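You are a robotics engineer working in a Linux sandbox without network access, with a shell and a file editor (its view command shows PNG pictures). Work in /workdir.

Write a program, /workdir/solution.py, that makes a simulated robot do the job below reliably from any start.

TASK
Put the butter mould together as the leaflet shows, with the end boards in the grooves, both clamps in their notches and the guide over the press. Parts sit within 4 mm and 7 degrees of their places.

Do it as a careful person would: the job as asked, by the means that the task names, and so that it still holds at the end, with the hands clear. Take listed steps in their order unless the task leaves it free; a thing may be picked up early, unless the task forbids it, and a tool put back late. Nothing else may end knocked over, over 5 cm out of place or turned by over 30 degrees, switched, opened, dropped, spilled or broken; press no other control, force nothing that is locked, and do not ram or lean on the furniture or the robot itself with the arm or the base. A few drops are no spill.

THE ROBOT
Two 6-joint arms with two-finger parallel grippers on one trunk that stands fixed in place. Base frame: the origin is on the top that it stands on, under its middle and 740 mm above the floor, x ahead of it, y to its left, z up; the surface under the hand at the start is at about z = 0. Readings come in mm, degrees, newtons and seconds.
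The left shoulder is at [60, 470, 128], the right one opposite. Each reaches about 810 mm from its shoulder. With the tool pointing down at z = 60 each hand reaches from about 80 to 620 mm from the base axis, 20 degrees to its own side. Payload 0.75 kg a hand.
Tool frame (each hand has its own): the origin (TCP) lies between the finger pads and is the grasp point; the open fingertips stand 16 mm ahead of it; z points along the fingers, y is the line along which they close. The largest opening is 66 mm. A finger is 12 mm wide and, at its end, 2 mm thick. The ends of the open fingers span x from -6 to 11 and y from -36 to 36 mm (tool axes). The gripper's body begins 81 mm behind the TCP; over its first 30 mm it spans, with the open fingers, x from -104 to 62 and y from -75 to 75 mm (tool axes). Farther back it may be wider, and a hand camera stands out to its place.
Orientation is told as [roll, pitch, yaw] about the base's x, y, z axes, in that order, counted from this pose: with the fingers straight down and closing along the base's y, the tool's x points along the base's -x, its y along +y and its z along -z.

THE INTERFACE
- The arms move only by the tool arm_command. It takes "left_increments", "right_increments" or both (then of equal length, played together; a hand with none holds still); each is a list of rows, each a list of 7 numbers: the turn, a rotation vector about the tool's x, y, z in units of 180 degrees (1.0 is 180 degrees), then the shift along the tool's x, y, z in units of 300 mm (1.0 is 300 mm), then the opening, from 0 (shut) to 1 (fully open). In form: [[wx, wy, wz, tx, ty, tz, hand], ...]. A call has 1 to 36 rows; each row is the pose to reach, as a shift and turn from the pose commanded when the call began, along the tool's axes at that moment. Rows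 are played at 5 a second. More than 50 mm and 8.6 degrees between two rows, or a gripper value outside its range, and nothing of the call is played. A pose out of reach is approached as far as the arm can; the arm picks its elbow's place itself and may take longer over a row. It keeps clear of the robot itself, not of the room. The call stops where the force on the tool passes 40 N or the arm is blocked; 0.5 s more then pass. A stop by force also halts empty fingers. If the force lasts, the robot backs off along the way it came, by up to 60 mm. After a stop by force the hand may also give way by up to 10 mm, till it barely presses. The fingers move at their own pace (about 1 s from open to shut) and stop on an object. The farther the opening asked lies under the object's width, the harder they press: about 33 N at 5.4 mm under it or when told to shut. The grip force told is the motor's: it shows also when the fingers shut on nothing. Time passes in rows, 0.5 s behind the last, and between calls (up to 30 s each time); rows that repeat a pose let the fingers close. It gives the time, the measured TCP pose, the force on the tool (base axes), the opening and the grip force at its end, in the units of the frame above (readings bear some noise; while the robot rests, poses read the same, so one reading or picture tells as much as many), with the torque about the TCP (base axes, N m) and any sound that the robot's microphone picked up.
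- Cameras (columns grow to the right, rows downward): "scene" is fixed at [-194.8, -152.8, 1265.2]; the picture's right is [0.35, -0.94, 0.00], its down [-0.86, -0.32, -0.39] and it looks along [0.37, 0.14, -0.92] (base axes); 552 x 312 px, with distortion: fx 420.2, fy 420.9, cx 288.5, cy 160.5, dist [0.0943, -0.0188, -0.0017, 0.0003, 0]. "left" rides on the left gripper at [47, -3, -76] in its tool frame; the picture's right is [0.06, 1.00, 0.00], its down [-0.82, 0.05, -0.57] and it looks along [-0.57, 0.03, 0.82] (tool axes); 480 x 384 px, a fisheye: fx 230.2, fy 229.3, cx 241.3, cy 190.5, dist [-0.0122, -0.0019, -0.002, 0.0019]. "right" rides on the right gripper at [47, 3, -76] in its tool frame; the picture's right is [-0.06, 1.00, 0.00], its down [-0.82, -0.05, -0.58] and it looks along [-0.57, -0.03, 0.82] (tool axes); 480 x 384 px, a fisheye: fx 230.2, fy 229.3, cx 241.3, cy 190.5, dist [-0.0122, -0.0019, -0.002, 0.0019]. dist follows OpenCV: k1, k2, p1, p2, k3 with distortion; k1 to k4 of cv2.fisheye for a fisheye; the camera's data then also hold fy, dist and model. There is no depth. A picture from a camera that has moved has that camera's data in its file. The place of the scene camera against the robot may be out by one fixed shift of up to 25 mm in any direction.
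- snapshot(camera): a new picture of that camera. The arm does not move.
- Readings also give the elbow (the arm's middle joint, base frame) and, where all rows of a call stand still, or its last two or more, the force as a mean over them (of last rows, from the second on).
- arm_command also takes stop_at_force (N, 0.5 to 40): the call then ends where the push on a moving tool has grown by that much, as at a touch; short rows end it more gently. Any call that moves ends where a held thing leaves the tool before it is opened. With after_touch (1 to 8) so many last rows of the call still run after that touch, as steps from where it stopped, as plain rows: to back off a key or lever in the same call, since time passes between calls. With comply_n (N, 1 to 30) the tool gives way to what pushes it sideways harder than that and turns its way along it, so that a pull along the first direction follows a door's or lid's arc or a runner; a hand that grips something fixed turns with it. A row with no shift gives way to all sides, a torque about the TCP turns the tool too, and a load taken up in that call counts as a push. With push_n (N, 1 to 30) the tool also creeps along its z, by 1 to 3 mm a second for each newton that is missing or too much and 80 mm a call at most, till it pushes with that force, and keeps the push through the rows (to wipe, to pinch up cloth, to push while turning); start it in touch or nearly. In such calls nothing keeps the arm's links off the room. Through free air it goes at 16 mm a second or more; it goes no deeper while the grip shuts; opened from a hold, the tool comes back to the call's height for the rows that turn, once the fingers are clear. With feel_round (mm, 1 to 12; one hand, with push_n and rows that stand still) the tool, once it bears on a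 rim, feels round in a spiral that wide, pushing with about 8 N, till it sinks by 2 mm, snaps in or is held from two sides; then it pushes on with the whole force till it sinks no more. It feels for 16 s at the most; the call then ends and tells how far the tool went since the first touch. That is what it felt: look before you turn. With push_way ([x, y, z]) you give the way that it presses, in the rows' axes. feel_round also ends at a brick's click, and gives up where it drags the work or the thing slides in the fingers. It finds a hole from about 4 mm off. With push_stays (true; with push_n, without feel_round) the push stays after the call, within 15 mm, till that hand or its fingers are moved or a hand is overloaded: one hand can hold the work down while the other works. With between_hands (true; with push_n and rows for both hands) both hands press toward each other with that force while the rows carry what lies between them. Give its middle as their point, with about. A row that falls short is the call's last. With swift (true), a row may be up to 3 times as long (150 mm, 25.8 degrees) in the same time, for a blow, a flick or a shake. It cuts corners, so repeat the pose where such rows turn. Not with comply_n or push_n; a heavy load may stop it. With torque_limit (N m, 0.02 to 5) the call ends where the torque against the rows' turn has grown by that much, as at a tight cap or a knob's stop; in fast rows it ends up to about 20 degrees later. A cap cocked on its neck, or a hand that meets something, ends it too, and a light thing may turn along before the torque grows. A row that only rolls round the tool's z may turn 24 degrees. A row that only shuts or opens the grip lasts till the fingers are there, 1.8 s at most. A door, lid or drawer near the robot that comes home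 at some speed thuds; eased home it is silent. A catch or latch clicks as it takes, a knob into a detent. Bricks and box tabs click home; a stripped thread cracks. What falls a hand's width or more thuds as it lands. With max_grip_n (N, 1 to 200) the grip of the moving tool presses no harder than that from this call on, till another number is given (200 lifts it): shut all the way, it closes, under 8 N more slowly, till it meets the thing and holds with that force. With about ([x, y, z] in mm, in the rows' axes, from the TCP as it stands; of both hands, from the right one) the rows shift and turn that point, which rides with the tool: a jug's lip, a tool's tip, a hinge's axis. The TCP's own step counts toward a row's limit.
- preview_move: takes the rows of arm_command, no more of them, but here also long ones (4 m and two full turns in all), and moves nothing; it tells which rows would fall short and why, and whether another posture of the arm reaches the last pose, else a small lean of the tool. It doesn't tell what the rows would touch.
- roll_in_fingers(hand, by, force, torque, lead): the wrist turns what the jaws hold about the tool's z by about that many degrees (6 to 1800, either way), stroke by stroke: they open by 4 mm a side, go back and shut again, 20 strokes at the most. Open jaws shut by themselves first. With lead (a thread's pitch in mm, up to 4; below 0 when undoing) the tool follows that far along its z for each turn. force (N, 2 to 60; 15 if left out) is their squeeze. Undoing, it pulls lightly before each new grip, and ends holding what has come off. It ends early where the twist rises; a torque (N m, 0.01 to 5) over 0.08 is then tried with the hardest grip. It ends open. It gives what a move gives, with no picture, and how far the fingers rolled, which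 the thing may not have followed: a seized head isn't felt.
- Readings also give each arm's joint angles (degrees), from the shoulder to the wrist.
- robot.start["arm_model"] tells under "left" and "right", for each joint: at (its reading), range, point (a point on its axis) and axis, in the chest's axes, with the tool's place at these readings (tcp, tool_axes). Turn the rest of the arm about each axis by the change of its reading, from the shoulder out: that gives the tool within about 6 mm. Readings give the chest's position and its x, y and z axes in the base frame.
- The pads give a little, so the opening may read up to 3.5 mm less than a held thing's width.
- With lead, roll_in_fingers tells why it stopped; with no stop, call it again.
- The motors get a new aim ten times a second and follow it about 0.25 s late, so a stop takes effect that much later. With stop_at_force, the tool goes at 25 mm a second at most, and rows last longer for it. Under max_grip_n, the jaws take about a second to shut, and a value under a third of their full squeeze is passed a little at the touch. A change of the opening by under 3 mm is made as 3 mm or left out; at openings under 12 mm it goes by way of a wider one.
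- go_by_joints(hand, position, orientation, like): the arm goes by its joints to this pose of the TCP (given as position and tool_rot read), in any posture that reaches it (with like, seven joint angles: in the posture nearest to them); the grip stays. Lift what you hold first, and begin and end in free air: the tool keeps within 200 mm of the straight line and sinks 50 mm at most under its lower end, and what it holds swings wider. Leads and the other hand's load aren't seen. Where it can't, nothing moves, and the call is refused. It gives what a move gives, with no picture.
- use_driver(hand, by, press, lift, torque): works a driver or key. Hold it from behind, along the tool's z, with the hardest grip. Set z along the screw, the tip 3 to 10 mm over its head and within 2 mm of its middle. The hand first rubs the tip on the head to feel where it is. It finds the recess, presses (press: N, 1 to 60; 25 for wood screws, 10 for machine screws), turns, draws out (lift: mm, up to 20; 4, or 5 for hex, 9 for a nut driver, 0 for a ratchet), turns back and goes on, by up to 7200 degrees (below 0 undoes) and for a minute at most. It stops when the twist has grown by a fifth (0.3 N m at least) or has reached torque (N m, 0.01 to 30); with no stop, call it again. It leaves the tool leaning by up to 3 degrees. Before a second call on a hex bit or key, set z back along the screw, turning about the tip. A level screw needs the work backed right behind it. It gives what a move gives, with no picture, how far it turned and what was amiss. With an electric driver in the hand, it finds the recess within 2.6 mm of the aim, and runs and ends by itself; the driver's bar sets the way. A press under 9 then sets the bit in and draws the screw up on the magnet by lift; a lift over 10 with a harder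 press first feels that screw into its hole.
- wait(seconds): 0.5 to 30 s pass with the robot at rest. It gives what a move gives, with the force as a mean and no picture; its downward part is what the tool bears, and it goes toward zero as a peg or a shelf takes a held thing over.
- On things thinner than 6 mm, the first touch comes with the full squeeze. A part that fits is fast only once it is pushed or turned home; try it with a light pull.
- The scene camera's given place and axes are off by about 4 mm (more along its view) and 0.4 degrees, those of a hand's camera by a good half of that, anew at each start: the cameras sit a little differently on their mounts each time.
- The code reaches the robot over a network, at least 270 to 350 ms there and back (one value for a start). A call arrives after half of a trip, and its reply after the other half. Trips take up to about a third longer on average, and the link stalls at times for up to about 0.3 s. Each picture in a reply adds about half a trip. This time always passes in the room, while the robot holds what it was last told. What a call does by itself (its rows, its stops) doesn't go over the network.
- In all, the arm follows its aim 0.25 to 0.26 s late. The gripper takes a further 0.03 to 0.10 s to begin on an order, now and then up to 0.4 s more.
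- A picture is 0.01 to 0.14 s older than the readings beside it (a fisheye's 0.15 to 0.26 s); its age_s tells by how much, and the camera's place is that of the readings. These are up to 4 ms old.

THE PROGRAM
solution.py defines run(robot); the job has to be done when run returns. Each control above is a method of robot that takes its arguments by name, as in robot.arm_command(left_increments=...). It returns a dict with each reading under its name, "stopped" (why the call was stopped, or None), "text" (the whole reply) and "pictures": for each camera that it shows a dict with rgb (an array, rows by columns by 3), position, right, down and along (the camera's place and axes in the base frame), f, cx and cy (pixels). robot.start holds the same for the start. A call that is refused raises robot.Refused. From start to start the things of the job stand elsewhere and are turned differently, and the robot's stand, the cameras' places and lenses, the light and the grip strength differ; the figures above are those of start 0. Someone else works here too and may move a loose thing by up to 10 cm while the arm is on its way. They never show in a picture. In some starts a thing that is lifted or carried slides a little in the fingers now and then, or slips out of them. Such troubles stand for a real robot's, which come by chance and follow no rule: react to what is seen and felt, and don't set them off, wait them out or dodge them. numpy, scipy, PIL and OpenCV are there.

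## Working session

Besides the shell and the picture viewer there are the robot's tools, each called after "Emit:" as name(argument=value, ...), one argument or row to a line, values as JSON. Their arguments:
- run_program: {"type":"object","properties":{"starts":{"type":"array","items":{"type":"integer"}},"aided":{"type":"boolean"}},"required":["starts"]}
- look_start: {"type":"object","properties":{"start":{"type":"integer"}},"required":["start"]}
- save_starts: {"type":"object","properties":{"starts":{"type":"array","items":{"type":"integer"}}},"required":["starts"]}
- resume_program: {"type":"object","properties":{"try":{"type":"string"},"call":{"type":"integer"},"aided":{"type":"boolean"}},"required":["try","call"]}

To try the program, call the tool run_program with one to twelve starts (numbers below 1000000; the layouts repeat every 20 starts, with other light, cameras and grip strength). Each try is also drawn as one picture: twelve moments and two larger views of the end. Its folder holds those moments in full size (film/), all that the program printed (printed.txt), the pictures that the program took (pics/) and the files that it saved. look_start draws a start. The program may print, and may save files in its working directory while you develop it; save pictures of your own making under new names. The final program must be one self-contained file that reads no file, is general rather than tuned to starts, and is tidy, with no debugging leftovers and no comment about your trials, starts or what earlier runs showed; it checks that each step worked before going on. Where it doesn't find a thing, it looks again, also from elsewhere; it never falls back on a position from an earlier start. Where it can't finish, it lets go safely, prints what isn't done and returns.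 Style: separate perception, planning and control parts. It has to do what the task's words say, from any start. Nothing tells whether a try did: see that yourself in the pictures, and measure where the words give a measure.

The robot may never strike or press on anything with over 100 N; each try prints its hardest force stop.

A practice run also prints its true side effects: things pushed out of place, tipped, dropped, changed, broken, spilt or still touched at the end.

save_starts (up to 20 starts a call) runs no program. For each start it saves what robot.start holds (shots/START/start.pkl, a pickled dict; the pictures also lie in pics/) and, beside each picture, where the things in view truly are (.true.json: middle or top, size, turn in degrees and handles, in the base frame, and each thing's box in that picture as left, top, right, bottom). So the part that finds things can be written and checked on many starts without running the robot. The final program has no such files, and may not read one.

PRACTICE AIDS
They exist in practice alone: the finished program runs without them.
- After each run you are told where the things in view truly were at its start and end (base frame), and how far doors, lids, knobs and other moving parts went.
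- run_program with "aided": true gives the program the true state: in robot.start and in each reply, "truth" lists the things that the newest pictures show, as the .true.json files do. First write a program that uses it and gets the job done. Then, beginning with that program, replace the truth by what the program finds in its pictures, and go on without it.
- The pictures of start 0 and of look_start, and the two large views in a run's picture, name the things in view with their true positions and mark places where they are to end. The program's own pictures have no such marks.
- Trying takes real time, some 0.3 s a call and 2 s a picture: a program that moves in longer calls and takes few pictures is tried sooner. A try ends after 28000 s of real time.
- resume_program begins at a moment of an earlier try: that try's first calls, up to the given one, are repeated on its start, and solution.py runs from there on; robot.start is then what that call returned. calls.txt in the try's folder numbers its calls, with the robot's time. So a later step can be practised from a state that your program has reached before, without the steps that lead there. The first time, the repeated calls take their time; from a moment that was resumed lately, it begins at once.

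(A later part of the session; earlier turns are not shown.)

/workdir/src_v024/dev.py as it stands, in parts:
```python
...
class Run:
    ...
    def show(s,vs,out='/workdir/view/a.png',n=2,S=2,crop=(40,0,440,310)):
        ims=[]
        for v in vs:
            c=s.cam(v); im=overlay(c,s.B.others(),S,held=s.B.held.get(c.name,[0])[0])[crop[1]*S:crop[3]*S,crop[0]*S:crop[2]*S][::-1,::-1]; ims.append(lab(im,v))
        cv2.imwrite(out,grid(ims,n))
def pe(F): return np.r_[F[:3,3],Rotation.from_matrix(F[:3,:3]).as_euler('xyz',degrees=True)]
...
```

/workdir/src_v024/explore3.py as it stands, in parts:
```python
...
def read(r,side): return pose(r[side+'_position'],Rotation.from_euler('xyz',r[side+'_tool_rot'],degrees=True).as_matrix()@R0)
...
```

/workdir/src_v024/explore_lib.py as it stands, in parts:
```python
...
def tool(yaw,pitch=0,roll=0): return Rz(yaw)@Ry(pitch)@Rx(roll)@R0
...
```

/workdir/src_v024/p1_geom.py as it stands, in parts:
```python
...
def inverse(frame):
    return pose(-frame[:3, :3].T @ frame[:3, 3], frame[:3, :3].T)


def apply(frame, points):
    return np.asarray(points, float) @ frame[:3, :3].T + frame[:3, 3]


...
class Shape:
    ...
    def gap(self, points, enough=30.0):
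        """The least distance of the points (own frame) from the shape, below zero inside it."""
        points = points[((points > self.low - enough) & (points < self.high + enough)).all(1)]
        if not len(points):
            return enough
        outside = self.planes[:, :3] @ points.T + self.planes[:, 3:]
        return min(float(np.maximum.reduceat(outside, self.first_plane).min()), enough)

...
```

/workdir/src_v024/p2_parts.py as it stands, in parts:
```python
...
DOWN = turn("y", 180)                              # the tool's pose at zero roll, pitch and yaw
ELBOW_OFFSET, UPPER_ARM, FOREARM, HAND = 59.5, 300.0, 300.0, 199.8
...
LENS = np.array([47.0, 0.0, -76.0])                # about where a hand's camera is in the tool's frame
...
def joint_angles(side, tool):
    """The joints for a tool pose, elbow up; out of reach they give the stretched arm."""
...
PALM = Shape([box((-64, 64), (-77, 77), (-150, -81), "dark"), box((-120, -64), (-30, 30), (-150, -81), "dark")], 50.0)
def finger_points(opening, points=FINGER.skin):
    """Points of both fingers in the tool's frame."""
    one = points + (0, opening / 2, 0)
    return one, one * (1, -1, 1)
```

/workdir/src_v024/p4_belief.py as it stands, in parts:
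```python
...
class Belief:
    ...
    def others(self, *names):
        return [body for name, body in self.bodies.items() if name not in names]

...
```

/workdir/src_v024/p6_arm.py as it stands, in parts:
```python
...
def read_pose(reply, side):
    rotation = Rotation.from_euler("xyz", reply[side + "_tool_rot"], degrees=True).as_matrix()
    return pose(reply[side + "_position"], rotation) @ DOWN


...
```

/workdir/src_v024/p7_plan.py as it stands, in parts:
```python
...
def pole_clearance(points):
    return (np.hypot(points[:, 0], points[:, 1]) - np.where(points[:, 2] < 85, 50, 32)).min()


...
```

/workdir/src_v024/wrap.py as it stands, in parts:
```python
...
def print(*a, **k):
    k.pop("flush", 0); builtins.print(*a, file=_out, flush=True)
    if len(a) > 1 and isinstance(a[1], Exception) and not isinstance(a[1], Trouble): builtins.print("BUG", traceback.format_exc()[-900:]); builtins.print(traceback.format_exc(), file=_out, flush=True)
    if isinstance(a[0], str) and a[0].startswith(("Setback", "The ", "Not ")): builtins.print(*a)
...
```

Emit:
run_program(
  starts=[131,136,127,124,122,125,128,129,130,138],
  aided=true,
)

```text
start 131: the program ran to its end; ended at 1300 s after 519 calls; force stops 1, the hardest at 45 N; side effects: none; picture: runs/024_start131/film.png
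truly, at the start (base frame, mm): butter mould base middle [195.0, -73.0, 21.0], turned -10.0 degrees; long mould side middle [294.0, 157.0, 48.0], turned 179.0 degrees; mould end board middle [242.0, -177.0, 44.0], turned -91.0 degrees; mould clamp middle [229.0, 57.0, 25.0], turned -108.0 degrees; long mould side middle [296.0, 232.0, 48.0], turned -1.0 degrees; mould end board middle [241.0, -242.0, 44.0], turned -91.0 degrees; mould clamp middle [462.0, -150.0, 30.0], turned -179.0 degrees; butter press middle [440.0, 177.0, 61.0], turned -81.0 degrees; press guide middle [396.0, -2.0, 25.0], turned -30.0 degrees; butter mould board middle [346.0, -9.0, 12.0], turned -91.0 degrees; butter mould leaflet middle [660.0, -20.0, 133.0], turned -101.0 degrees
truly, at the end (base frame, mm): butter mould base middle [280.0, -54.0, 23.0], turned -20.0 degrees; long mould side middle [295.0, -15.0, 63.0], turned 159.0 degrees; mould end board middle [224.0, -35.0, 68.0], turned -21.0 degrees; mould clamp middle [353.0, -81.0, 91.0], turned -20.0 degrees; long mould side middle [266.0, -95.0, 63.0], turned -20.0 degrees; mould end board middle [337.0, -77.0, 68.0], turned 160.0 degrees; mould clamp middle [209.0, -28.0, 91.0], turned 160.0 degrees; butter press middle [281.0, -55.0, 85.0], turned -21.0 degrees; press guide middle [281.0, -55.0, 102.0], turned -20.0 degrees
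Setback: the left arm was stopped: stopped in row 7 (left hand): the force on the tool passed its limit at 45 N (the readings are from after the stop); the commanded pose is now the measured one
Setback: DROP clamp 2
Setback: DROP press
Setback: the right arm was stopped: stopped in row 36 (right hand): the held thing left the tool; the commanded pose is now the measured one
The mould is put together.

start 136: the program ran to its end; ended at 1223 s after 526 calls; force stops 0; side effects: none; picture: runs/024_start136/film.png
truly, at the start (base frame, mm): butter mould base middle [244.0, 50.0, 23.0], turned 58.0 degrees; long mould side middle [282.0, 207.0, 48.0], turned 178.0 degrees; mould end board middle [228.0, -127.0, 44.0], turned -92.0 degrees; mould clamp middle [339.0, -244.0, 25.0], turned -143.0 degrees; long mould side middle [285.0, 282.0, 48.0], turned -2.0 degrees; mould end board middle [226.0, -192.0, 44.0], turned -92.0 degrees; mould clamp middle [223.0, -262.0, 14.0], turned 61.0 degrees; butter press middle [473.0, 329.0, 58.0], turned -157.0 degrees; press guide middle [408.0, 93.0, 25.0], turned 177.0 degrees; butter mould board middle [333.0, 40.0, 12.0], turned -92.0 degrees; butter mould leaflet middle [663.0, -6.0, 133.0], turned -100.0 degrees
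truly, at the end (base frame, mm): butter mould base middle [268.0, -1.0, 23.0], turned 18.0 degrees; long mould side middle [254.0, 38.0, 63.0], turned -162.0 degrees; mould end board middle [210.0, -20.0, 68.0], turned 18.0 degrees; mould clamp middle [340.0, 23.0, 91.0], turned -162.0 degrees; long mould side middle [280.0, -41.0, 63.0], turned 18.0 degrees; mould end board middle [325.0, 17.0, 68.0], turned -162.0 degrees; mould clamp middle [194.0, -26.0, 91.0], turned -162.0 degrees; butter press middle [267.0, -2.0, 85.0], turned -162.0 degrees; press guide middle [267.0, -3.0, 102.0], turned -162.0 degrees
Setback: DROP side 2
Setback: DROP press
Setback: REDO clamp +x
The mould is put together.

start 127: the program ran to its end; ended at 974 s after 375 calls; force stops 0; side effects: none; picture: runs/024_start127/film.png
truly, at the start (base frame, mm): butter mould base middle [198.0, 8.0, 23.0], turned -121.0 degrees; long mould side middle [290.0, 160.0, 48.0], turned 180.0 degrees; mould end board middle [245.0, -175.0, 44.0], turned -90.0 degrees; mould clamp middle [358.0, -307.0, 25.0], turned -27.0 degrees; long mould side middle [290.0, 235.0, 48.0], turned 0.0 degrees; mould end board middle [245.0, -240.0, 44.0], turned -90.0 degrees; mould clamp middle [487.0, -194.0, 30.0], turned 168.0 degrees; butter press middle [347.0, 320.0, 50.0], turned -3.0 degrees; press guide middle [431.0, -50.0, 25.0], turned 156.0 degrees; butter mould board middle [345.0, -5.0, 12.0], turned -90.0 degrees; butter mould leaflet middle [640.0, -1.0, 133.0], turned -91.0 degrees
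truly, at the end (base frame, mm): butter mould base middle [243.0, -25.0, 23.0], turned -92.0 degrees; long mould side middle [201.0, -24.0, 63.0], turned -92.0 degrees; mould end board middle [241.0, -85.0, 68.0], turned -92.0 degrees; mould clamp middle [243.0, 51.0, 91.0], turned 88.0 degrees; long mould side middle [284.0, -27.0, 63.0], turned 89.0 degrees; mould end board middle [244.0, 35.0, 68.0], turned 89.0 degrees; mould clamp middle [241.0, -103.0, 91.0], turned 88.0 degrees; butter press middle [242.0, -24.0, 85.0], turned -92.0 degrees; press guide middle [243.0, -25.0, 102.0], turned 89.0 degrees
Setback: DROP side 2
Setback: DROP press
The mould is put together.

start 124: the program ran to its end; ended at 755 s after 312 calls; force stops 0; side effects: none; picture: runs/024_start124/film.png
truly, at the start (base frame, mm): butter mould base middle [196.0, 52.0, 21.0], turned 150.0 degrees; long mould side middle [286.0, 186.0, 48.0], turned -180.0 degrees; mould end board middle [244.0, -149.0, 44.0], turned -90.0 degrees; mould clamp middle [494.0, -148.0, 30.0], turned -178.0 degrees; long mould side middle [285.0, 261.0, 48.0], turned 0.0 degrees; mould end board middle [244.0, -214.0, 44.0], turned -90.0 degrees; mould clamp middle [434.0, -170.0, 30.0], turned -3.0 degrees; butter press middle [451.0, 207.0, 61.0], turned -86.0 degrees; press guide middle [426.0, -1.0, 25.0], turned 159.0 degrees; butter mould board middle [342.0, 21.0, 12.0], turned -90.0 degrees; butter mould leaflet middle [634.0, -25.0, 133.0], turned -88.0 degrees
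truly, at the end (base frame, mm): butter mould base middle [270.0, 43.0, 23.0], turned 169.0 degrees; long mould side middle [277.0, 84.0, 63.0], turned 170.0 degrees; mould end board middle [211.0, 54.0, 68.0], turned -10.0 degrees; mould clamp middle [194.0, 57.0, 91.0], turned 170.0 degrees; long mould side middle [263.0, 1.0, 63.0], turned -10.0 degrees; mould end board middle [330.0, 32.0, 68.0], turned -10.0 degrees; mould clamp middle [346.0, 29.0, 91.0], turned 170.0 degrees; butter press middle [270.0, 44.0, 85.0], turned -10.0 degrees; press guide middle [269.0, 44.0, 102.0], turned 169.0 degrees
Setback: DROP clamp 1
Setback: DROP guide
The mould is put together.

start 122: the program ran to its end; ended at 951 s after 373 calls; force stops 0; side effects: none; picture: runs/024_start122/film.png
truly, at the start (base frame, mm): butter mould base middle [218.0, 3.0, 23.0], turned 35.0 degrees; long mould side middle [268.0, 161.0, 48.0], turned 174.0 degrees; mould end board middle [189.0, -167.0, 44.0], turned -96.0 degrees; mould clamp middle [289.0, -314.0, 19.0], turned 112.0 degrees; long mould side middle [275.0, 236.0, 48.0], turned -6.0 degrees; mould end board middle [183.0, -232.0, 44.0], turned -96.0 degrees; mould clamp middle [387.0, -306.0, 25.0], turned -13.0 degrees; butter press middle [416.0, 147.0, 61.0], turned 91.0 degrees; press guide middle [409.0, -15.0, 25.0], turned 167.0 degrees; butter mould board middle [306.0, -8.0, 12.0], turned -96.0 degrees; butter mould leaflet middle [648.0, -110.0, 133.0], turned -85.0 degrees
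truly, at the end (base frame, mm): butter mould base middle [241.0, 2.0, 23.0], turned 35.0 degrees; long mould side middle [216.0, 36.0, 63.0], turned -145.0 degrees; mould end board middle [192.0, -33.0, 68.0], turned 35.0 degrees; mould clamp middle [177.0, -43.0, 91.0], turned -145.0 degrees; long mould side middle [264.0, -32.0, 63.0], turned 35.0 degrees; mould end board middle [290.0, 36.0, 68.0], turned -145.0 degrees; mould clamp middle [303.0, 46.0, 91.0], turned -145.0 degrees; butter press middle [241.0, 2.0, 85.0], turned 35.0 degrees; press guide middle [241.0, 2.0, 102.0], turned -144.0 degrees
Setback: DROP clamp 2
Setback: DROP press
The mould is put together.

start 125: the program ran to its end; ended at 1453 s after 562 calls; force stops 0; side effects: none; picture: runs/024_start125/film.png
truly, at the start (base frame, mm): butter mould base middle [198.0, -66.0, 22.0], turned 164.0 degrees; long mould side middle [262.0, 135.0, 48.0], turned -178.0 degrees; mould end board middle [230.0, -201.0, 44.0], turned -88.0 degrees; mould clamp middle [317.0, -327.0, 25.0], turned 175.0 degrees; long mould side middle [260.0, 210.0, 48.0], turned 2.0 degrees; mould end board middle [232.0, -266.0, 44.0], turned -88.0 degrees; mould clamp middle [397.0, -247.0, 30.0], turned 141.0 degrees; butter press middle [427.0, 161.0, 61.0], turned -84.0 degrees; press guide middle [417.0, 24.0, 25.0], turned -162.0 degrees; butter mould board middle [323.0, -28.0, 12.0], turned -88.0 degrees; butter mould leaflet middle [665.0, -30.0, 133.0], turned -103.0 degrees
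truly, at the end (base frame, mm): butter mould base middle [263.0, -49.0, 23.0], turned 154.0 degrees; long mould side middle [282.0, -12.0, 63.0], turned 154.0 degrees; mould end board middle [317.0, -77.0, 68.0], turned -26.0 degrees; mould clamp middle [332.0, -84.0, 91.0], turned 154.0 degrees; long mould side middle [245.0, -88.0, 63.0], turned -26.0 degrees; mould end board middle [209.0, -24.0, 68.0], turned 154.0 degrees; mould clamp middle [194.0, -16.0, 91.0], turned 154.0 degrees; butter press middle [263.0, -51.0, 85.0], turned -26.0 degrees; press guide middle [262.0, -50.0, 102.0], turned 154.0 degrees
Setback: DROP clamp 1
Setback: the clamp 1 can't be found
Setback: the right arm can't reach there
Setback: the right arm can't reach there
Setback: the part in the seat side -y didn't sit right
Setback: DROP press
The mould is put together.

start 128: the program ran to its end; ended at 1091 s after 433 calls; force stops 0; side effects: none; picture: runs/024_start128/film.png
truly, at the start (base frame, mm): butter mould base middle [239.0, 3.0, 22.0], turned 9.0 degrees; long mould side middle [281.0, 161.0, 48.0], turned -178.0 degrees; mould end board middle [248.0, -175.0, 44.0], turned -88.0 degrees; mould clamp middle [393.0, -308.0, 25.0], turned -176.0 degrees; long mould side middle [278.0, 236.0, 48.0], turned 2.0 degrees; mould end board middle [251.0, -240.0, 44.0], turned -88.0 degrees; mould clamp middle [225.0, -327.0, 25.0], turned 154.0 degrees; butter press middle [258.0, 322.0, 56.0], turned 77.0 degrees; press guide middle [440.0, -19.0, 25.0], turned 149.0 degrees; butter mould board middle [342.0, -1.0, 12.0], turned -88.0 degrees; butter mould leaflet middle [651.0, 65.0, 133.0], turned -93.0 degrees
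truly, at the end (base frame, mm): butter mould base middle [264.0, 32.0, 22.0], turned -1.0 degrees; long mould side middle [265.0, 74.0, 62.0], turned 179.0 degrees; mould end board middle [204.0, 33.0, 66.0], turned -1.0 degrees; mould clamp middle [340.0, 30.0, 91.0], turned 179.0 degrees; long mould side middle [263.0, -10.0, 62.0], turned -1.0 degrees; mould end board middle [324.0, 30.0, 67.0], turned 179.0 degrees; mould clamp middle [187.0, 33.0, 89.0], turned -1.0 degrees; butter press middle [263.0, 31.0, 84.0], turned 179.0 degrees; press guide middle [264.0, 31.0, 101.0], turned 179.0 degrees
Setback: the part in the seat side -y didn't sit right
Setback: the part in the seat side +y didn't sit right
Setback: DROP clamp 2
Setback: the fingers can't get at the clamp 2
Setback: DROP press
The mould is put together.

start 129: the program ran to its end; ended at 844 s after 329 calls; force stops 0; side effects: none; picture: runs/024_start129/film.png
truly, at the start (base frame, mm): butter mould base middle [201.0, -13.0, 21.0], turned -157.0 degrees; long mould side middle [294.0, 162.0, 48.0], turned 178.0 degrees; mould end board middle [239.0, -171.0, 44.0], turned -92.0 degrees; mould clamp middle [433.0, -121.0, 30.0], turned 62.0 degrees; long mould side middle [296.0, 237.0, 48.0], turned -2.0 degrees; mould end board middle [237.0, -236.0, 44.0], turned -92.0 degrees; mould clamp middle [248.0, -316.0, 25.0], turned -155.0 degrees; butter press middle [265.0, 322.0, 56.0], turned -104.0 degrees; press guide middle [435.0, 59.0, 25.0], turned -139.0 degrees; butter mould board middle [344.0, -4.0, 12.0], turned -92.0 degrees; butter mould leaflet middle [663.0, 55.0, 133.0], turned -91.0 degrees
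truly, at the end (base frame, mm): butter mould base middle [270.0, -9.0, 23.0], turned -167.0 degrees; long mould side middle [260.0, 32.0, 63.0], turned -167.0 degrees; mould end board middle [211.0, -23.0, 68.0], turned 13.0 degrees; mould clamp middle [345.0, 7.0, 91.0], turned -167.0 degrees; long mould side middle [279.0, -50.0, 63.0], turned 13.0 degrees; mould end board middle [329.0, 3.0, 68.0], turned -167.0 degrees; mould clamp middle [194.0, -26.0, 91.0], turned 13.0 degrees; butter press middle [269.0, -9.0, 85.0], turned -167.0 degrees; press guide middle [269.0, -9.0, 102.0], turned -167.0 degrees
Setback: DROP end 2
Setback: DROP press
The mould is put together.

start 130: the program ran to its end; ended at 971 s after 381 calls; force stops 0; side effects: none; picture: runs/024_start130/film.png
truly, at the start (base frame, mm): butter mould base middle [233.0, -15.0, 22.0], turned 22.0 degrees; long mould side middle [289.0, 154.0, 48.0], turned 178.0 degrees; mould end board middle [231.0, -179.0, 44.0], turned -92.0 degrees; mould clamp middle [304.0, -335.0, 7.0], turned -135.0 degrees; long mould side middle [292.0, 229.0, 48.0], turned -2.0 degrees; mould end board middle [229.0, -244.0, 44.0], turned -92.0 degrees; mould clamp middle [431.0, -304.0, 25.0], turned -144.0 degrees; butter press middle [455.0, 168.0, 61.0], turned -88.0 degrees; press guide middle [441.0, 56.0, 25.0], turned 78.0 degrees; butter mould board middle [338.0, -13.0, 12.0], turned -92.0 degrees; butter mould leaflet middle [650.0, 66.0, 133.0], turned -95.0 degrees
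truly, at the end (base frame, mm): butter mould base middle [269.0, -1.0, 23.0], turned 22.0 degrees; long mould side middle [253.0, 38.0, 63.0], turned -158.0 degrees; mould end board middle [213.0, -24.0, 68.0], turned 22.0 degrees; mould clamp middle [197.0, -29.0, 91.0], turned 22.0 degrees; long mould side middle [284.0, -40.0, 63.0], turned 22.0 degrees; mould end board middle [325.0, 21.0, 68.0], turned -158.0 degrees; mould clamp middle [340.0, 27.0, 91.0], turned -158.0 degrees; butter press middle [269.0, -1.0, 85.0], turned -159.0 degrees; press guide middle [269.0, -1.0, 102.0], turned 22.0 degrees
Setback: DROP clamp 1
Setback: DROP press
The mould is put together.

start 138: the program ran to its end; ended at 1392 s after 568 calls; force stops 0; side effects: none; picture: runs/024_start138/film.png
truly, at the start (base frame, mm): butter mould base middle [207.0, 116.0, 22.0], turned -172.0 degrees; long mould side middle [284.0, 250.0, 48.0], turned 175.0 degrees; mould end board middle [211.0, -80.0, 44.0], turned -95.0 degrees; mould clamp middle [306.0, -309.0, 19.0], turned 70.0 degrees; long mould side middle [290.0, 325.0, 48.0], turned -5.0 degrees; mould end board middle [205.0, -144.0, 44.0], turned -95.0 degrees; mould clamp middle [401.0, -176.0, 25.0], turned -21.0 degrees; butter press middle [450.0, 257.0, 61.0], turned -91.0 degrees; press guide middle [409.0, 74.0, 25.0], turned -9.0 degrees; butter mould board middle [325.0, 81.0, 12.0], turned -95.0 degrees; butter mould leaflet middle [626.0, -53.0, 133.0], turned -90.0 degrees
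truly, at the end (base frame, mm): butter mould base middle [243.0, 38.0, 22.0], turned 178.0 degrees; long mould side middle [244.0, 80.0, 62.0], turned 178.0 degrees; mould end board middle [182.0, 40.0, 66.0], turned -2.0 degrees; mould clamp middle [320.0, 34.0, 91.0], turned 178.0 degrees; long mould side middle [241.0, -4.0, 62.0], turned -2.0 degrees; mould end board middle [302.0, 35.0, 67.0], turned 178.0 degrees; mould clamp middle [165.0, 42.0, 89.0], turned -3.0 degrees; butter press middle [241.0, 38.0, 84.0], turned -2.0 degrees; press guide middle [242.0, 38.0, 101.0], turned -2.0 degrees; butter mould board middle [325.0, 81.0, 12.0], turned -95.0 degrees
Setback: DROP end 2
Setback: the part in the seat side +y didn't sit right
Setback: the part in the seat side -y didn't sit right
Setback: the part in the seat side -y didn't sit right
Setback: the part in the seat side +y didn't sit right
Setback: DROP press
The mould is put together.
```

```bash
cd /workdir && grep -n -m1 "^Setback: the left" -B14 -A22 runs/024_start131/trace.txt | cut -c1-170
```

```text
213-   -- descend (11.0,)  True off [-0.2 -0.3 12.6] ends [-0.2 -0.4 12.6] [-0.2 -0.2 12.5]
214-    #175 opening 29 -> 28.8 f0.1 at[ 332.6 -100.3  101.4]
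215-    #176 r n7 at[ 330.7 -102.1  146.9] miss[-1.9 -1.8 -2.4][-0.4  0.2 -0.2] F[ 2.6  2.3 -3.7] w28.8
216-    #177 r n2 at[ 330.4 -101.9  161.6] miss[-0.3  0.2 -0.4][-0. -0.  0.] F[ 0.3  0.4 -5.4] w65.8
217-  #178 v51 t465 r 1.1s d[ 0.1 -0.2  0.3]   |base <0.92> [ 0.3 -1.1  0.2] 0.1/0
218-end 2: examined q0.97 margin 7
219-side 1: examined q0.92 margin 6
220-side 2: examined q0.89 margin 5
221-== fit_part ['clamp']
222-    #179 r n17 at[ 321.4 -449.9  240.7] miss[1.4 0.1 2.7][ 0.7 -0.6  0. ] F[7.4 1.4 2.5] w65.8
223-    #181 l n28 at[217.5  34.5 115.5] miss[ -8.5 -12.   17.1][-2.8 -1.5 -1.1] F[-3.4 -0.4 19.5] w65.8
224-  #182 v52 t488 l 2.5s d[ 1.1 -1.9 -0.5] SIDE1 SIDE2  |clamp 1 <0.98> [ 0.2 -0.8 -1.8] 3.5/5
225-== take ['clamp 1']
226-   TEXT time: 493.6 | left_position: [209.8, 34.7, 115.2] | left_tool_rot: [6.6, 26.9, 163.8] | left_wrist_force: [0.2, 1.1, 1.9] | left_moment: [-0.25, 0.09, -0.02] 
227:Setback: the left arm was stopped: stopped in row 7 (left hand): the force on the tool passed its limit at 45 N (the readings are from after the stop); the commanded 
228-    #185 opening 41 -> 40.9 f0.1 at[216.5  24.3 115.1]
229-    #186 l n7 at[216.7  26.1 159.4] miss[ 0.2  1.8 -3.7][0.6 0.2 0.2] F[ 0.6 -1.  -5.1] w41.0
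230-    #188 l n26 at[324.2 452.8 239.5] miss[4.2 2.8 1.5][ 0.1 -0.   0.4] F[6.1 0.3 1.2] w66.0
231-    #190 r n17 at[277.3 -71.  174.1] miss[-2.5  2.1 -6.6][-1.   0.1  0.7] F[-3.1 -6.1 -1.9] w65.8
232-  #191 v53 t516 r 1.2s d[-0.3  0.4 -0.1]   |base <0.90> [-0.  -1.2 -0.1] 0.2/0
233-side 1: examined q0.88 margin 2
234-side 2: examined q0.91 margin 7
235-end 1: examined q0.91 margin 3
236-end 2: examined q0.83 margin 5
237-    #192 r n8 at[183.5 -17.7 178.5] miss[ 0.5 -1.5 -1.6][-0.2 -0.1  0.1] F[ -2.4 -12.6  -4.4] w65.8
238-  #193 v54 t523 r 1.3s d[-0.2  0.5  0.3]   |base <0.91> [ 0.1 -1.  -0.1] 0.2/0
239-side 1: examined q0.92 margin 4
240-== fit_part ['clamp']
241-    #194 r n22 at[228.8  49.6  97.1] miss[-0.5  1.9  0.8][ 0.1 -0.  -0. ] F[ 3.8 19.5  1.1] w65.8
242-  #195 v55 t534 r 1.2s d[-0.8  0.7 -0.8] END1  |clamp 1 <1.00> [ 0.2 -0.6 -1.4] 5.3/5
243-== take ['clamp 1']
244-    #196 r n3 at[228.5  46.9  74.4] miss[-0.4  0.  -1.2][-0.1  0.1 -0.1] F[ 3.3 20.8 -0.1] w25.1
245-  #197 v56 t538 r 1.3s d[ 0.3 -0.1  0.5] END1  |clamp 1 <1.00> [ 0.4 -0.8 -1.5] 5.6/5
246-    #198 r n5 at[229.5  47.5  53.1] miss[0.8 1.  3.5][ 0.4  0.1 -0. ] F[0.4 2.7 2.7] w25.1
247-    #199 r n1 at[229.3  46.6  49.2] miss[ 0.6  0.1 -0.4][ 0.3  0.1 -0.1] F[0.6 4.4 3.5] w25.1
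248-    #200 opening 0 -> 12.8 f33.2 at[228.4  45.   47.4]
249-    #201 r n6 at[228.1  43.1  75.7] miss[-0.3 -1.8 -3.7][-0.7 -0.1  0. ] F[ 0.  -1.4 -5.5] w12.8
```

```bash
cd /workdir && for s in 128 138; do echo "--- $s"; grep -v "^    #" runs/024_start$s/trace.txt | grep "^==\|Setback\|examined\|pass_gate\|descend" | cut -c1-125 | sed -n '/fit_part/,/fit_part ..clamp/p' | head -75; done
```

```text
--- 128
== fit_part ['side']
== take ['side 1']
   -- pass_gate (9.0,) [0. 0.] True off [-0.9 -0.2  1.4] ends [-0.9 -0.2  1.3] [-0.9 -0.2  1.5]
   -- descend (2.5,)  True off [-0.9 -0.2  1.4] ends [-0.9 -0.2  1.3] [-0.9 -0.2  1.5]
side 1: examined q0.94 margin 9
== fit_part ['side']
== take ['side 2']
   -- pass_gate (9.0,) [0. 0.] True off [-3.5 -1.1  3.6] ends [-3.4 -1.7  6.4] [-3.5 -0.5  0.8]
   -- descend (2.5,)  True off [-3.5 -1.1  3.6] ends [-3.4 -1.7  6.4] [-3.5 -0.5  0.8]
side 2: examined q0.92 margin -1
side 2: examined q0.86 margin -22
side 2: examined q0.84 margin -24
side 2: examined q0.89 margin -22
== put_right ['side -y']
Setback: the part in the seat side -y didn't sit right
side 1: examined q0.77 margin 5
== fit_part ['side']
== take ['side 2']
   -- pass_gate (9.0,) [0. 0.] True off [-0.8 -1.2  4.9] ends [-0.8 -1.   5.4] [-0.8 -1.3  4.4]
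   -- descend (2.5,)  True off [-0.5  0.   2.9] ends [-0.5  0.2  2.8] [-0.5 -0.2  3. ]
side 2: examined q0.95 margin 9
== fit_part ['end']
== take ['end 1']
   -- pass_gate (65.0,) [0. 0.] True off [-1.5 -0.4 55. ] ends [-1.5 -0.2 55. ] [-1.5 -0.6 55. ]
   -- descend (11.0,)  True off [-0.9  0.2  9.8] ends [-0.9  0.2  9.9] [-0.9  0.3  9.7]
end 1: examined q0.95 margin 6
side 1: examined q0.70 margin -17
side 2: examined q0.91 margin 7
side 1: examined q0.92 margin -33
side 1: examined q0.75 margin -2
side 1: examined q0.89 margin -45
== put_right ['side +y']
== straighten ['side 1']
Setback: the part in the seat side +y didn't sit right
side 1: examined q0.81 margin -4
side 2: examined q0.80 margin 9
end 1: examined q0.90 margin 6
side 1: examined q0.93 margin -5
side 1: examined q0.95 margin 7
== fit_part ['end']
== take ['end 2']
   -- pass_gate (65.0,) [0. 0.] True off [ 0.2  0.3 59.8] ends [ 0.2  0.5 60. ] [ 0.2  0.2 59.7]
   -- descend (11.0,)  True off [ 0.3 -0.2 10. ] ends [ 0.3 -0.1  9.9] [ 0.3 -0.3 10. ]
end 2: examined q0.96 margin 11
side 1: examined q0.85 margin 4
side 2: examined q0.92 margin 10
== fit_part ['clamp']
== fit_part ['clamp']
== take ['clamp 2']
== DROP clamp 2 37.618106096455634
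Setback: DROP clamp 2
== find clamp 2 scene #282 True 3s q0.91 [ -8.1  31.5 100.4] lean 123 [-3.2  0.1  4.4] 122.8/41
== confirm ['clamp 2']
== find clamp 2 left #284 True 2s q0.90 [-4.4 32.  94.8] lean 45 [ 0.5  0.8 -1.2] 44.8/41
side 1: examined q0.69 margin -5
side 2: examined q0.85 margin 9
end 1: examined q0.87 margin 9
end 2: examined q0.94 margin 6
clamp 1: examined q0.94 margin 11
side 1: examined q0.78 margin 2
== fit_part ['clamp']
== fit_part ['clamp']
== take ['clamp 2']
   -- pass_gate (28.0,) [0. 0.] True off [-0.5 -0.4 22.7] ends [-0.5 -0.3 22.7] [-0.5 -0.5 22.6]
   -- pass_gate (8.0,) [0. 0.] True off [-0.8 -0.3  2.9] ends [-0.8 -0.4  1.9] [-0.8 -0.2  3.9]
   -- descend (1.0,)  True off [-0.8 -0.3  2.9] ends [-0.8 -0.4  1.9] [-0.8 -0.2  3.9]
clamp 2: examined q0.89 margin 4
== fit_part ['press']
== take ['press']
   -- pass_gate (65.0,) [0. 0.] True off [ 1.2  1.7 59.1] ends [ 1.2  1.7 58.6] [ 1.2  1.8 59.6]
== DROP press 59.07202607077595
Setback: DROP press
== find press scene #361 False 1s 
== find_again ['press']
== find press scene #362 False 1s 
--- 138
== fit_part ['side']
== take ['side 1']
   -- pass_gate (9.0,) [0. 0.] True off [-0.6  1.7  6.5] ends [-0.6  1.4  6.3] [-0.6  2.   6.8]
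   -- descend (2.5,)  True off [-0.8  1.9  3.7] ends [-0.8  1.8  3.6] [-0.8  2.   3.8]
side 1: examined q0.91 margin 8
== fit_part ['side']
== take ['side 2']
   -- pass_gate (9.0,) [0. 0.] True off [0.5 1.3 3.8] ends [0.5 1.5 3.6] [0.5 1.1 4. ]
   -- descend (2.5,)  True off [0.5 1.3 3.8] ends [0.5 1.5 3.6] [0.5 1.1 4. ]
side 2: examined q0.98 margin 10
== fit_part ['end']
== take ['end 1']
   -- pass_gate (65.0,) [0. 0.] True off [-0.9 -0.1 60.8] ends [-0.9  0.1 60.8] [-0.9 -0.4 60.8]
   -- descend (11.0,)  True off [ 0.3 -0.1 11.2] ends [ 0.3 -0.1 11.2] [ 0.3 -0.2 11.2]
end 1: examined q0.96 margin 8
side 1: examined q0.87 margin 4
side 2: examined q0.90 margin 4
== fit_part ['end']
== take ['end 2']
== DROP end 2 72.46617689844396
Setback: DROP end 2
== find end 2 scene #146 True 4s q0.95 [-17.9 -45.9  67.8] lean 2 [ 0.2 -0.2  0. ] 1.8/1
== confirm ['end 2']
== find end 2 left #148 True 2s q0.95 [-17.9 -49.8  67.5] lean 5 [-0.2 -4.1 -0.3] 5.4/1
side 1: examined q0.77 margin -1
side 2: examined q0.94 margin 8
end 1: examined q0.91 margin 5
side 1: examined q0.86 margin -4
== fit_part ['end']
== take ['end 2']
   -- pass_gate (65.0,) [0. 0.] True off [-2.3  0.  60.6] ends [-2.3  0.2 60.8] [-2.3 -0.1 60.4]
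   -- descend (11.0,)  True off [0.  0.2 9.6] ends [0.  0.3 9.7] [0.  0.2 9.5]
end 2: examined q0.91 margin -1
side 1: examined q0.91 margin -35
side 2: examined q0.89 margin 2
end 2: examined q0.91 margin 2
side 1: examined q0.92 margin -23
side 2: examined q0.84 margin 1
end 2: examined q0.92 margin -6
side 1: examined q0.84 margin -11
end 2: examined q0.83 margin 3
side 1: examined q0.95 margin -30
== put_right ['side +y']
== straighten ['side 1']
Setback: the part in the seat side +y didn't sit right
side 1: examined q0.87 margin -30
side 2: examined q0.77 margin -38
end 1: examined q0.87 margin 7
end 2: examined q0.86 margin -9
side 1: examined q0.90 margin -2
side 2: examined q0.78 margin -30
end 2: examined q0.97 margin -3
side 1: examined q0.84 margin -10
side 2: examined q0.71 margin -13
end 2: examined q0.90 margin -1
== put_right ['side -y']
== straighten ['side 2']
Setback: the part in the seat side -y didn't sit right
side 1: examined q0.91 margin -28
side 2: examined q0.85 margin -10
end 1: examined q0.86 margin 9
end 2: examined q0.81 margin 4
side 1: examined q0.79 margin -2
side 2: examined q0.83 margin -26
side 1: examined q0.95 margin -33
side 2: examined q0.76 margin -1
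== put_right ['side -y']
== set_aside ['end 2']
== take ['end 2']
== put_down []
== set_aside ['end 1']
== take ['end 1']
== put_down []
Setback: the part in the seat side -y didn't sit right
side 1: examined q0.89 margin -32
```

```bash
cd /workdir && export OMP_NUM_THREADS=1 && cat > /tmp/a.py <<'EOF'
exec(open('src/dev.py').read())
R=Run('024_start131'); B=R.B
for v,i in ((52,181),(52,183),(55,194),(56,196)):
    cam=R.cam(v); side=cam.name; r=R.log[i][2]; told=read_pose(r,side); q=joint_angles(side,told); tool=B.mounts[side].tool(q)
    print(v,i,side,pe(tool@inverse(DOWN)),'q',q,r[side+'_joint angles'],'F',r[side+'_wrist_force'],r[side+'_moment'])
    for nm,pts in (('fing',np.vstack(finger_points(r[side+'_grip_width']))),('palm',PALM.skin)):
        P=apply(tool,pts); print('  ',nm,{b.name:round(b.shape.gap(apply(inverse(b.frame),P),60),1) for b in B.others('mat') if b.shape.gap(apply(inverse(b.frame),P),60)<60},'pole %.0f'%pole_clearance(P), 'minz %.0f'%P[:,2].min())
    print('   wrist',apply(tool,(0,0,-HAND)),'lens',apply(tool,LENS))
R.show([52,55],n=2)
EOF
python3 /tmp/a.py; grep -h -A6 "fit_part \['clamp'\]" runs/019_start111/trace.txt runs/023_start131/trace.txt | cut -c1-150 | head -32; ls runs/024_start131/film
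```

```text
52 181 left [218.58  32.53 115.04   2.44  26.25 160.5 ] q [  79.7    11.23  101.81  -27.14   53.17 -104.49] [79.7, 11.2, 0.0, 101.8, -27.2, 53.2, -104.5] F [-3.4, -0.4, 19.5] [-0.33, 0.24, -0.07]
   fing {'side 1': 0.8, 'side 2': 50.4, 'end 1': 15.7, 'clamp 1': 56.7} pole 111 minz 99
   palm {} pole 45 minz 133
   wrist [138.21  70.04 294.07] lens [227.74  32.72 203.92]
52 183 left [216.58  24.32 114.78   4.72  26.44 161.29] q [  79.78   11.58  101.53  -26.79   51.22 -103.91] [79.8, 11.6, 0.0, 101.6, -26.8, 51.2, -103.9] F [0.2, 1.1, 1.9] [-0.25, 0.09, -0.02]
   fing {'side 1': 0.5, 'end 1': 14.8, 'clamp 1': 56.7} pole 117 minz 99
   palm {} pole 44 minz 131
   wrist [137.89  68.35 293.07] lens [226.5   27.56 203.53]
55 194 right [228.    50.23  96.39  -0.92 -16.46 -18.37] q [ 78.47  46.89  43.29 -14.27  90.81  93.12] [78.5, 46.9, 0.0, 43.4, -14.2, 90.8, 93.0] F [3.8, 19.5, 1.1] [-0.16, -0.01, -0.03]
   fing {'side 1': 3.0, 'end 1': 19.7, 'base': 44.1, 'clamp 1': 36.9} pole 132 minz 78
   palm {} pole 74 minz 155
   wrist [175.31  71.11 287.99] lens [165.18  72.38 155.96]
56 196 right [228.73  46.84  74.83  -0.89 -17.07 -18.88] q [ 78.56  46.48  48.39 -14.87  86.61  95.08] [78.5, 46.4, 0.0, 48.5, -14.9, 86.5, 95.0] F [3.3, 20.8, -0.1] [-0.19, 0.11, -0.06]
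   fing {'side 1': 9.7, 'end 1': 20.4, 'base': 22.3, 'clamp 1': 15.3} pole 140 minz 57
   palm {'side 1': 45.9, 'side 2': 48.8, 'end 1': 52.9} pole 73 minz 132
   wrist [174.27  68.76 265.81] lens [165.5   69.72 133.68]
== fit_part ['clamp']
    #177 r n26 at[223.6  45.8  97.2] miss[-1.5  2.2 -2.7][ 0.1 -0.1  0.5] F[ 5.  20.8  2.4] w65.8
  #178 v50 t458 r 0.4s d[-0.9  0.5 -0. ]   |clamp 1 <1.00> 
== take ['clamp 1']
    #179 r n3 at[228.4  42.1  75.2] miss[ 3.3 -1.  -1.5][-0.4  0.  -0.4] F[ 6.  20.9  0.5] w25.2
  #180 v51 t460 r 0.5s d[-0.4 -0.2 -0.1]   |clamp 1 <1.00> 
    #181 r n1 at[223.8  42.6  72.3] miss[-1.1  0.  -0.8][ 0.  -0.1  0.3] F[ 6.  19.2  0.6] w25.2
--
== fit_part ['clamp']
    #220 r n15 at[ 456.8 -168.1  101.7] miss[1.3 0.3 2.7][ 0.5 -0.2 -0.2] F[1.8 0.8 4. ] w66.0
  #221 v62 t544 r 0.4s d[ 0.7  0.1 -0.8]   |clamp 2 <1.00> 
== take ['clamp 2']
    #222 r n3 at[ 455.9 -168.7   75.4] miss[-0.4 -0.4 -1.5][-0.2  0.3 -0.2] F[2.2 0.8 4. ] w54.0
  #223 v63 t547 r 0.3s d[-0.2  0.4  0.1]   |clamp 2 <1.00> 
    #224 r n4 at[ 457.3 -167.4   57.1] miss[0.4 0.5 1.6][-0.2 -0.1  0.2] F[0.8 1.1 4.4] w54.0
--
== fit_part ['clamp']
    #171 r n27 at[226.4  48.2  97.7] miss[-1.1  1.9 -1.5][-0.2 -0.3  0.4] F[ 4.  21.9  1.6] w65.8
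  #172 v49 t471 r 0.4s d[-1.1  0.8 -0.5]   |clamp 1 <0.99> [ 0.8 -0.4 -2.6] 6.4/5
== take ['clamp 1']
    #173 r n3 at[229.5  44.6  74.5] miss[ 1.9 -0.6 -1.1][-0.3  0.2 -0.4] F[ 3.8 21.6  0. ] w24.6
  #174 v50 t474 r 0.4s d[-0.  -0.2  0.1]   |clamp 1 <1.00> [ 1.  -0.5 -2. ] 6.4/5
    #175 r n5 at[227.9  46.3  52.6] miss[0.  1.1 3.7][ 0.5 -0.  -0.3] F[0.1 2.3 4. ] w24.6
--
== fit_part ['clamp']
    #217 r n15 at[ 463.6 -168.4   98.5] miss[ 2.7 -0.8 -0.1][ 0.3  0.1 -0.4] F[0.7 0.8 4.1] w66.0
  #218 v61 t567 r 0.3s d[ 1.4  0.8 -0.5]   |clamp 2 <1.00> [ 1.6  0.9 -0.8] 1.8/0
== take ['clamp 2']
    #219 r n3 at[ 461.  -166.6   75.6] miss[-0.4  0.5 -0.9][-0.2  0.4  0.2] F[0.9 1.6 3.3] w54.0
  #220 v62 t570 r 0.2s d[-0.3  0.2 -0.1]   |clamp 2 <1.00> [ 1.5  1.  -0.8] 1.8/0
    #221 r n4 at[ 462.1 -167.7   53.9] miss[ 0.2 -0.5 -1.3][-0.1 -0.1  0. ] F[-3.1 -2.4  1.6] w54.0
00_0s.png
01_52s.png
02_124s.png
03_192s.png
04_286s.png
05_405s.png
06_509s.png
07_674s.png
08_886s.png
09_996s.png
10_1129s.png
11_1300s.png
```

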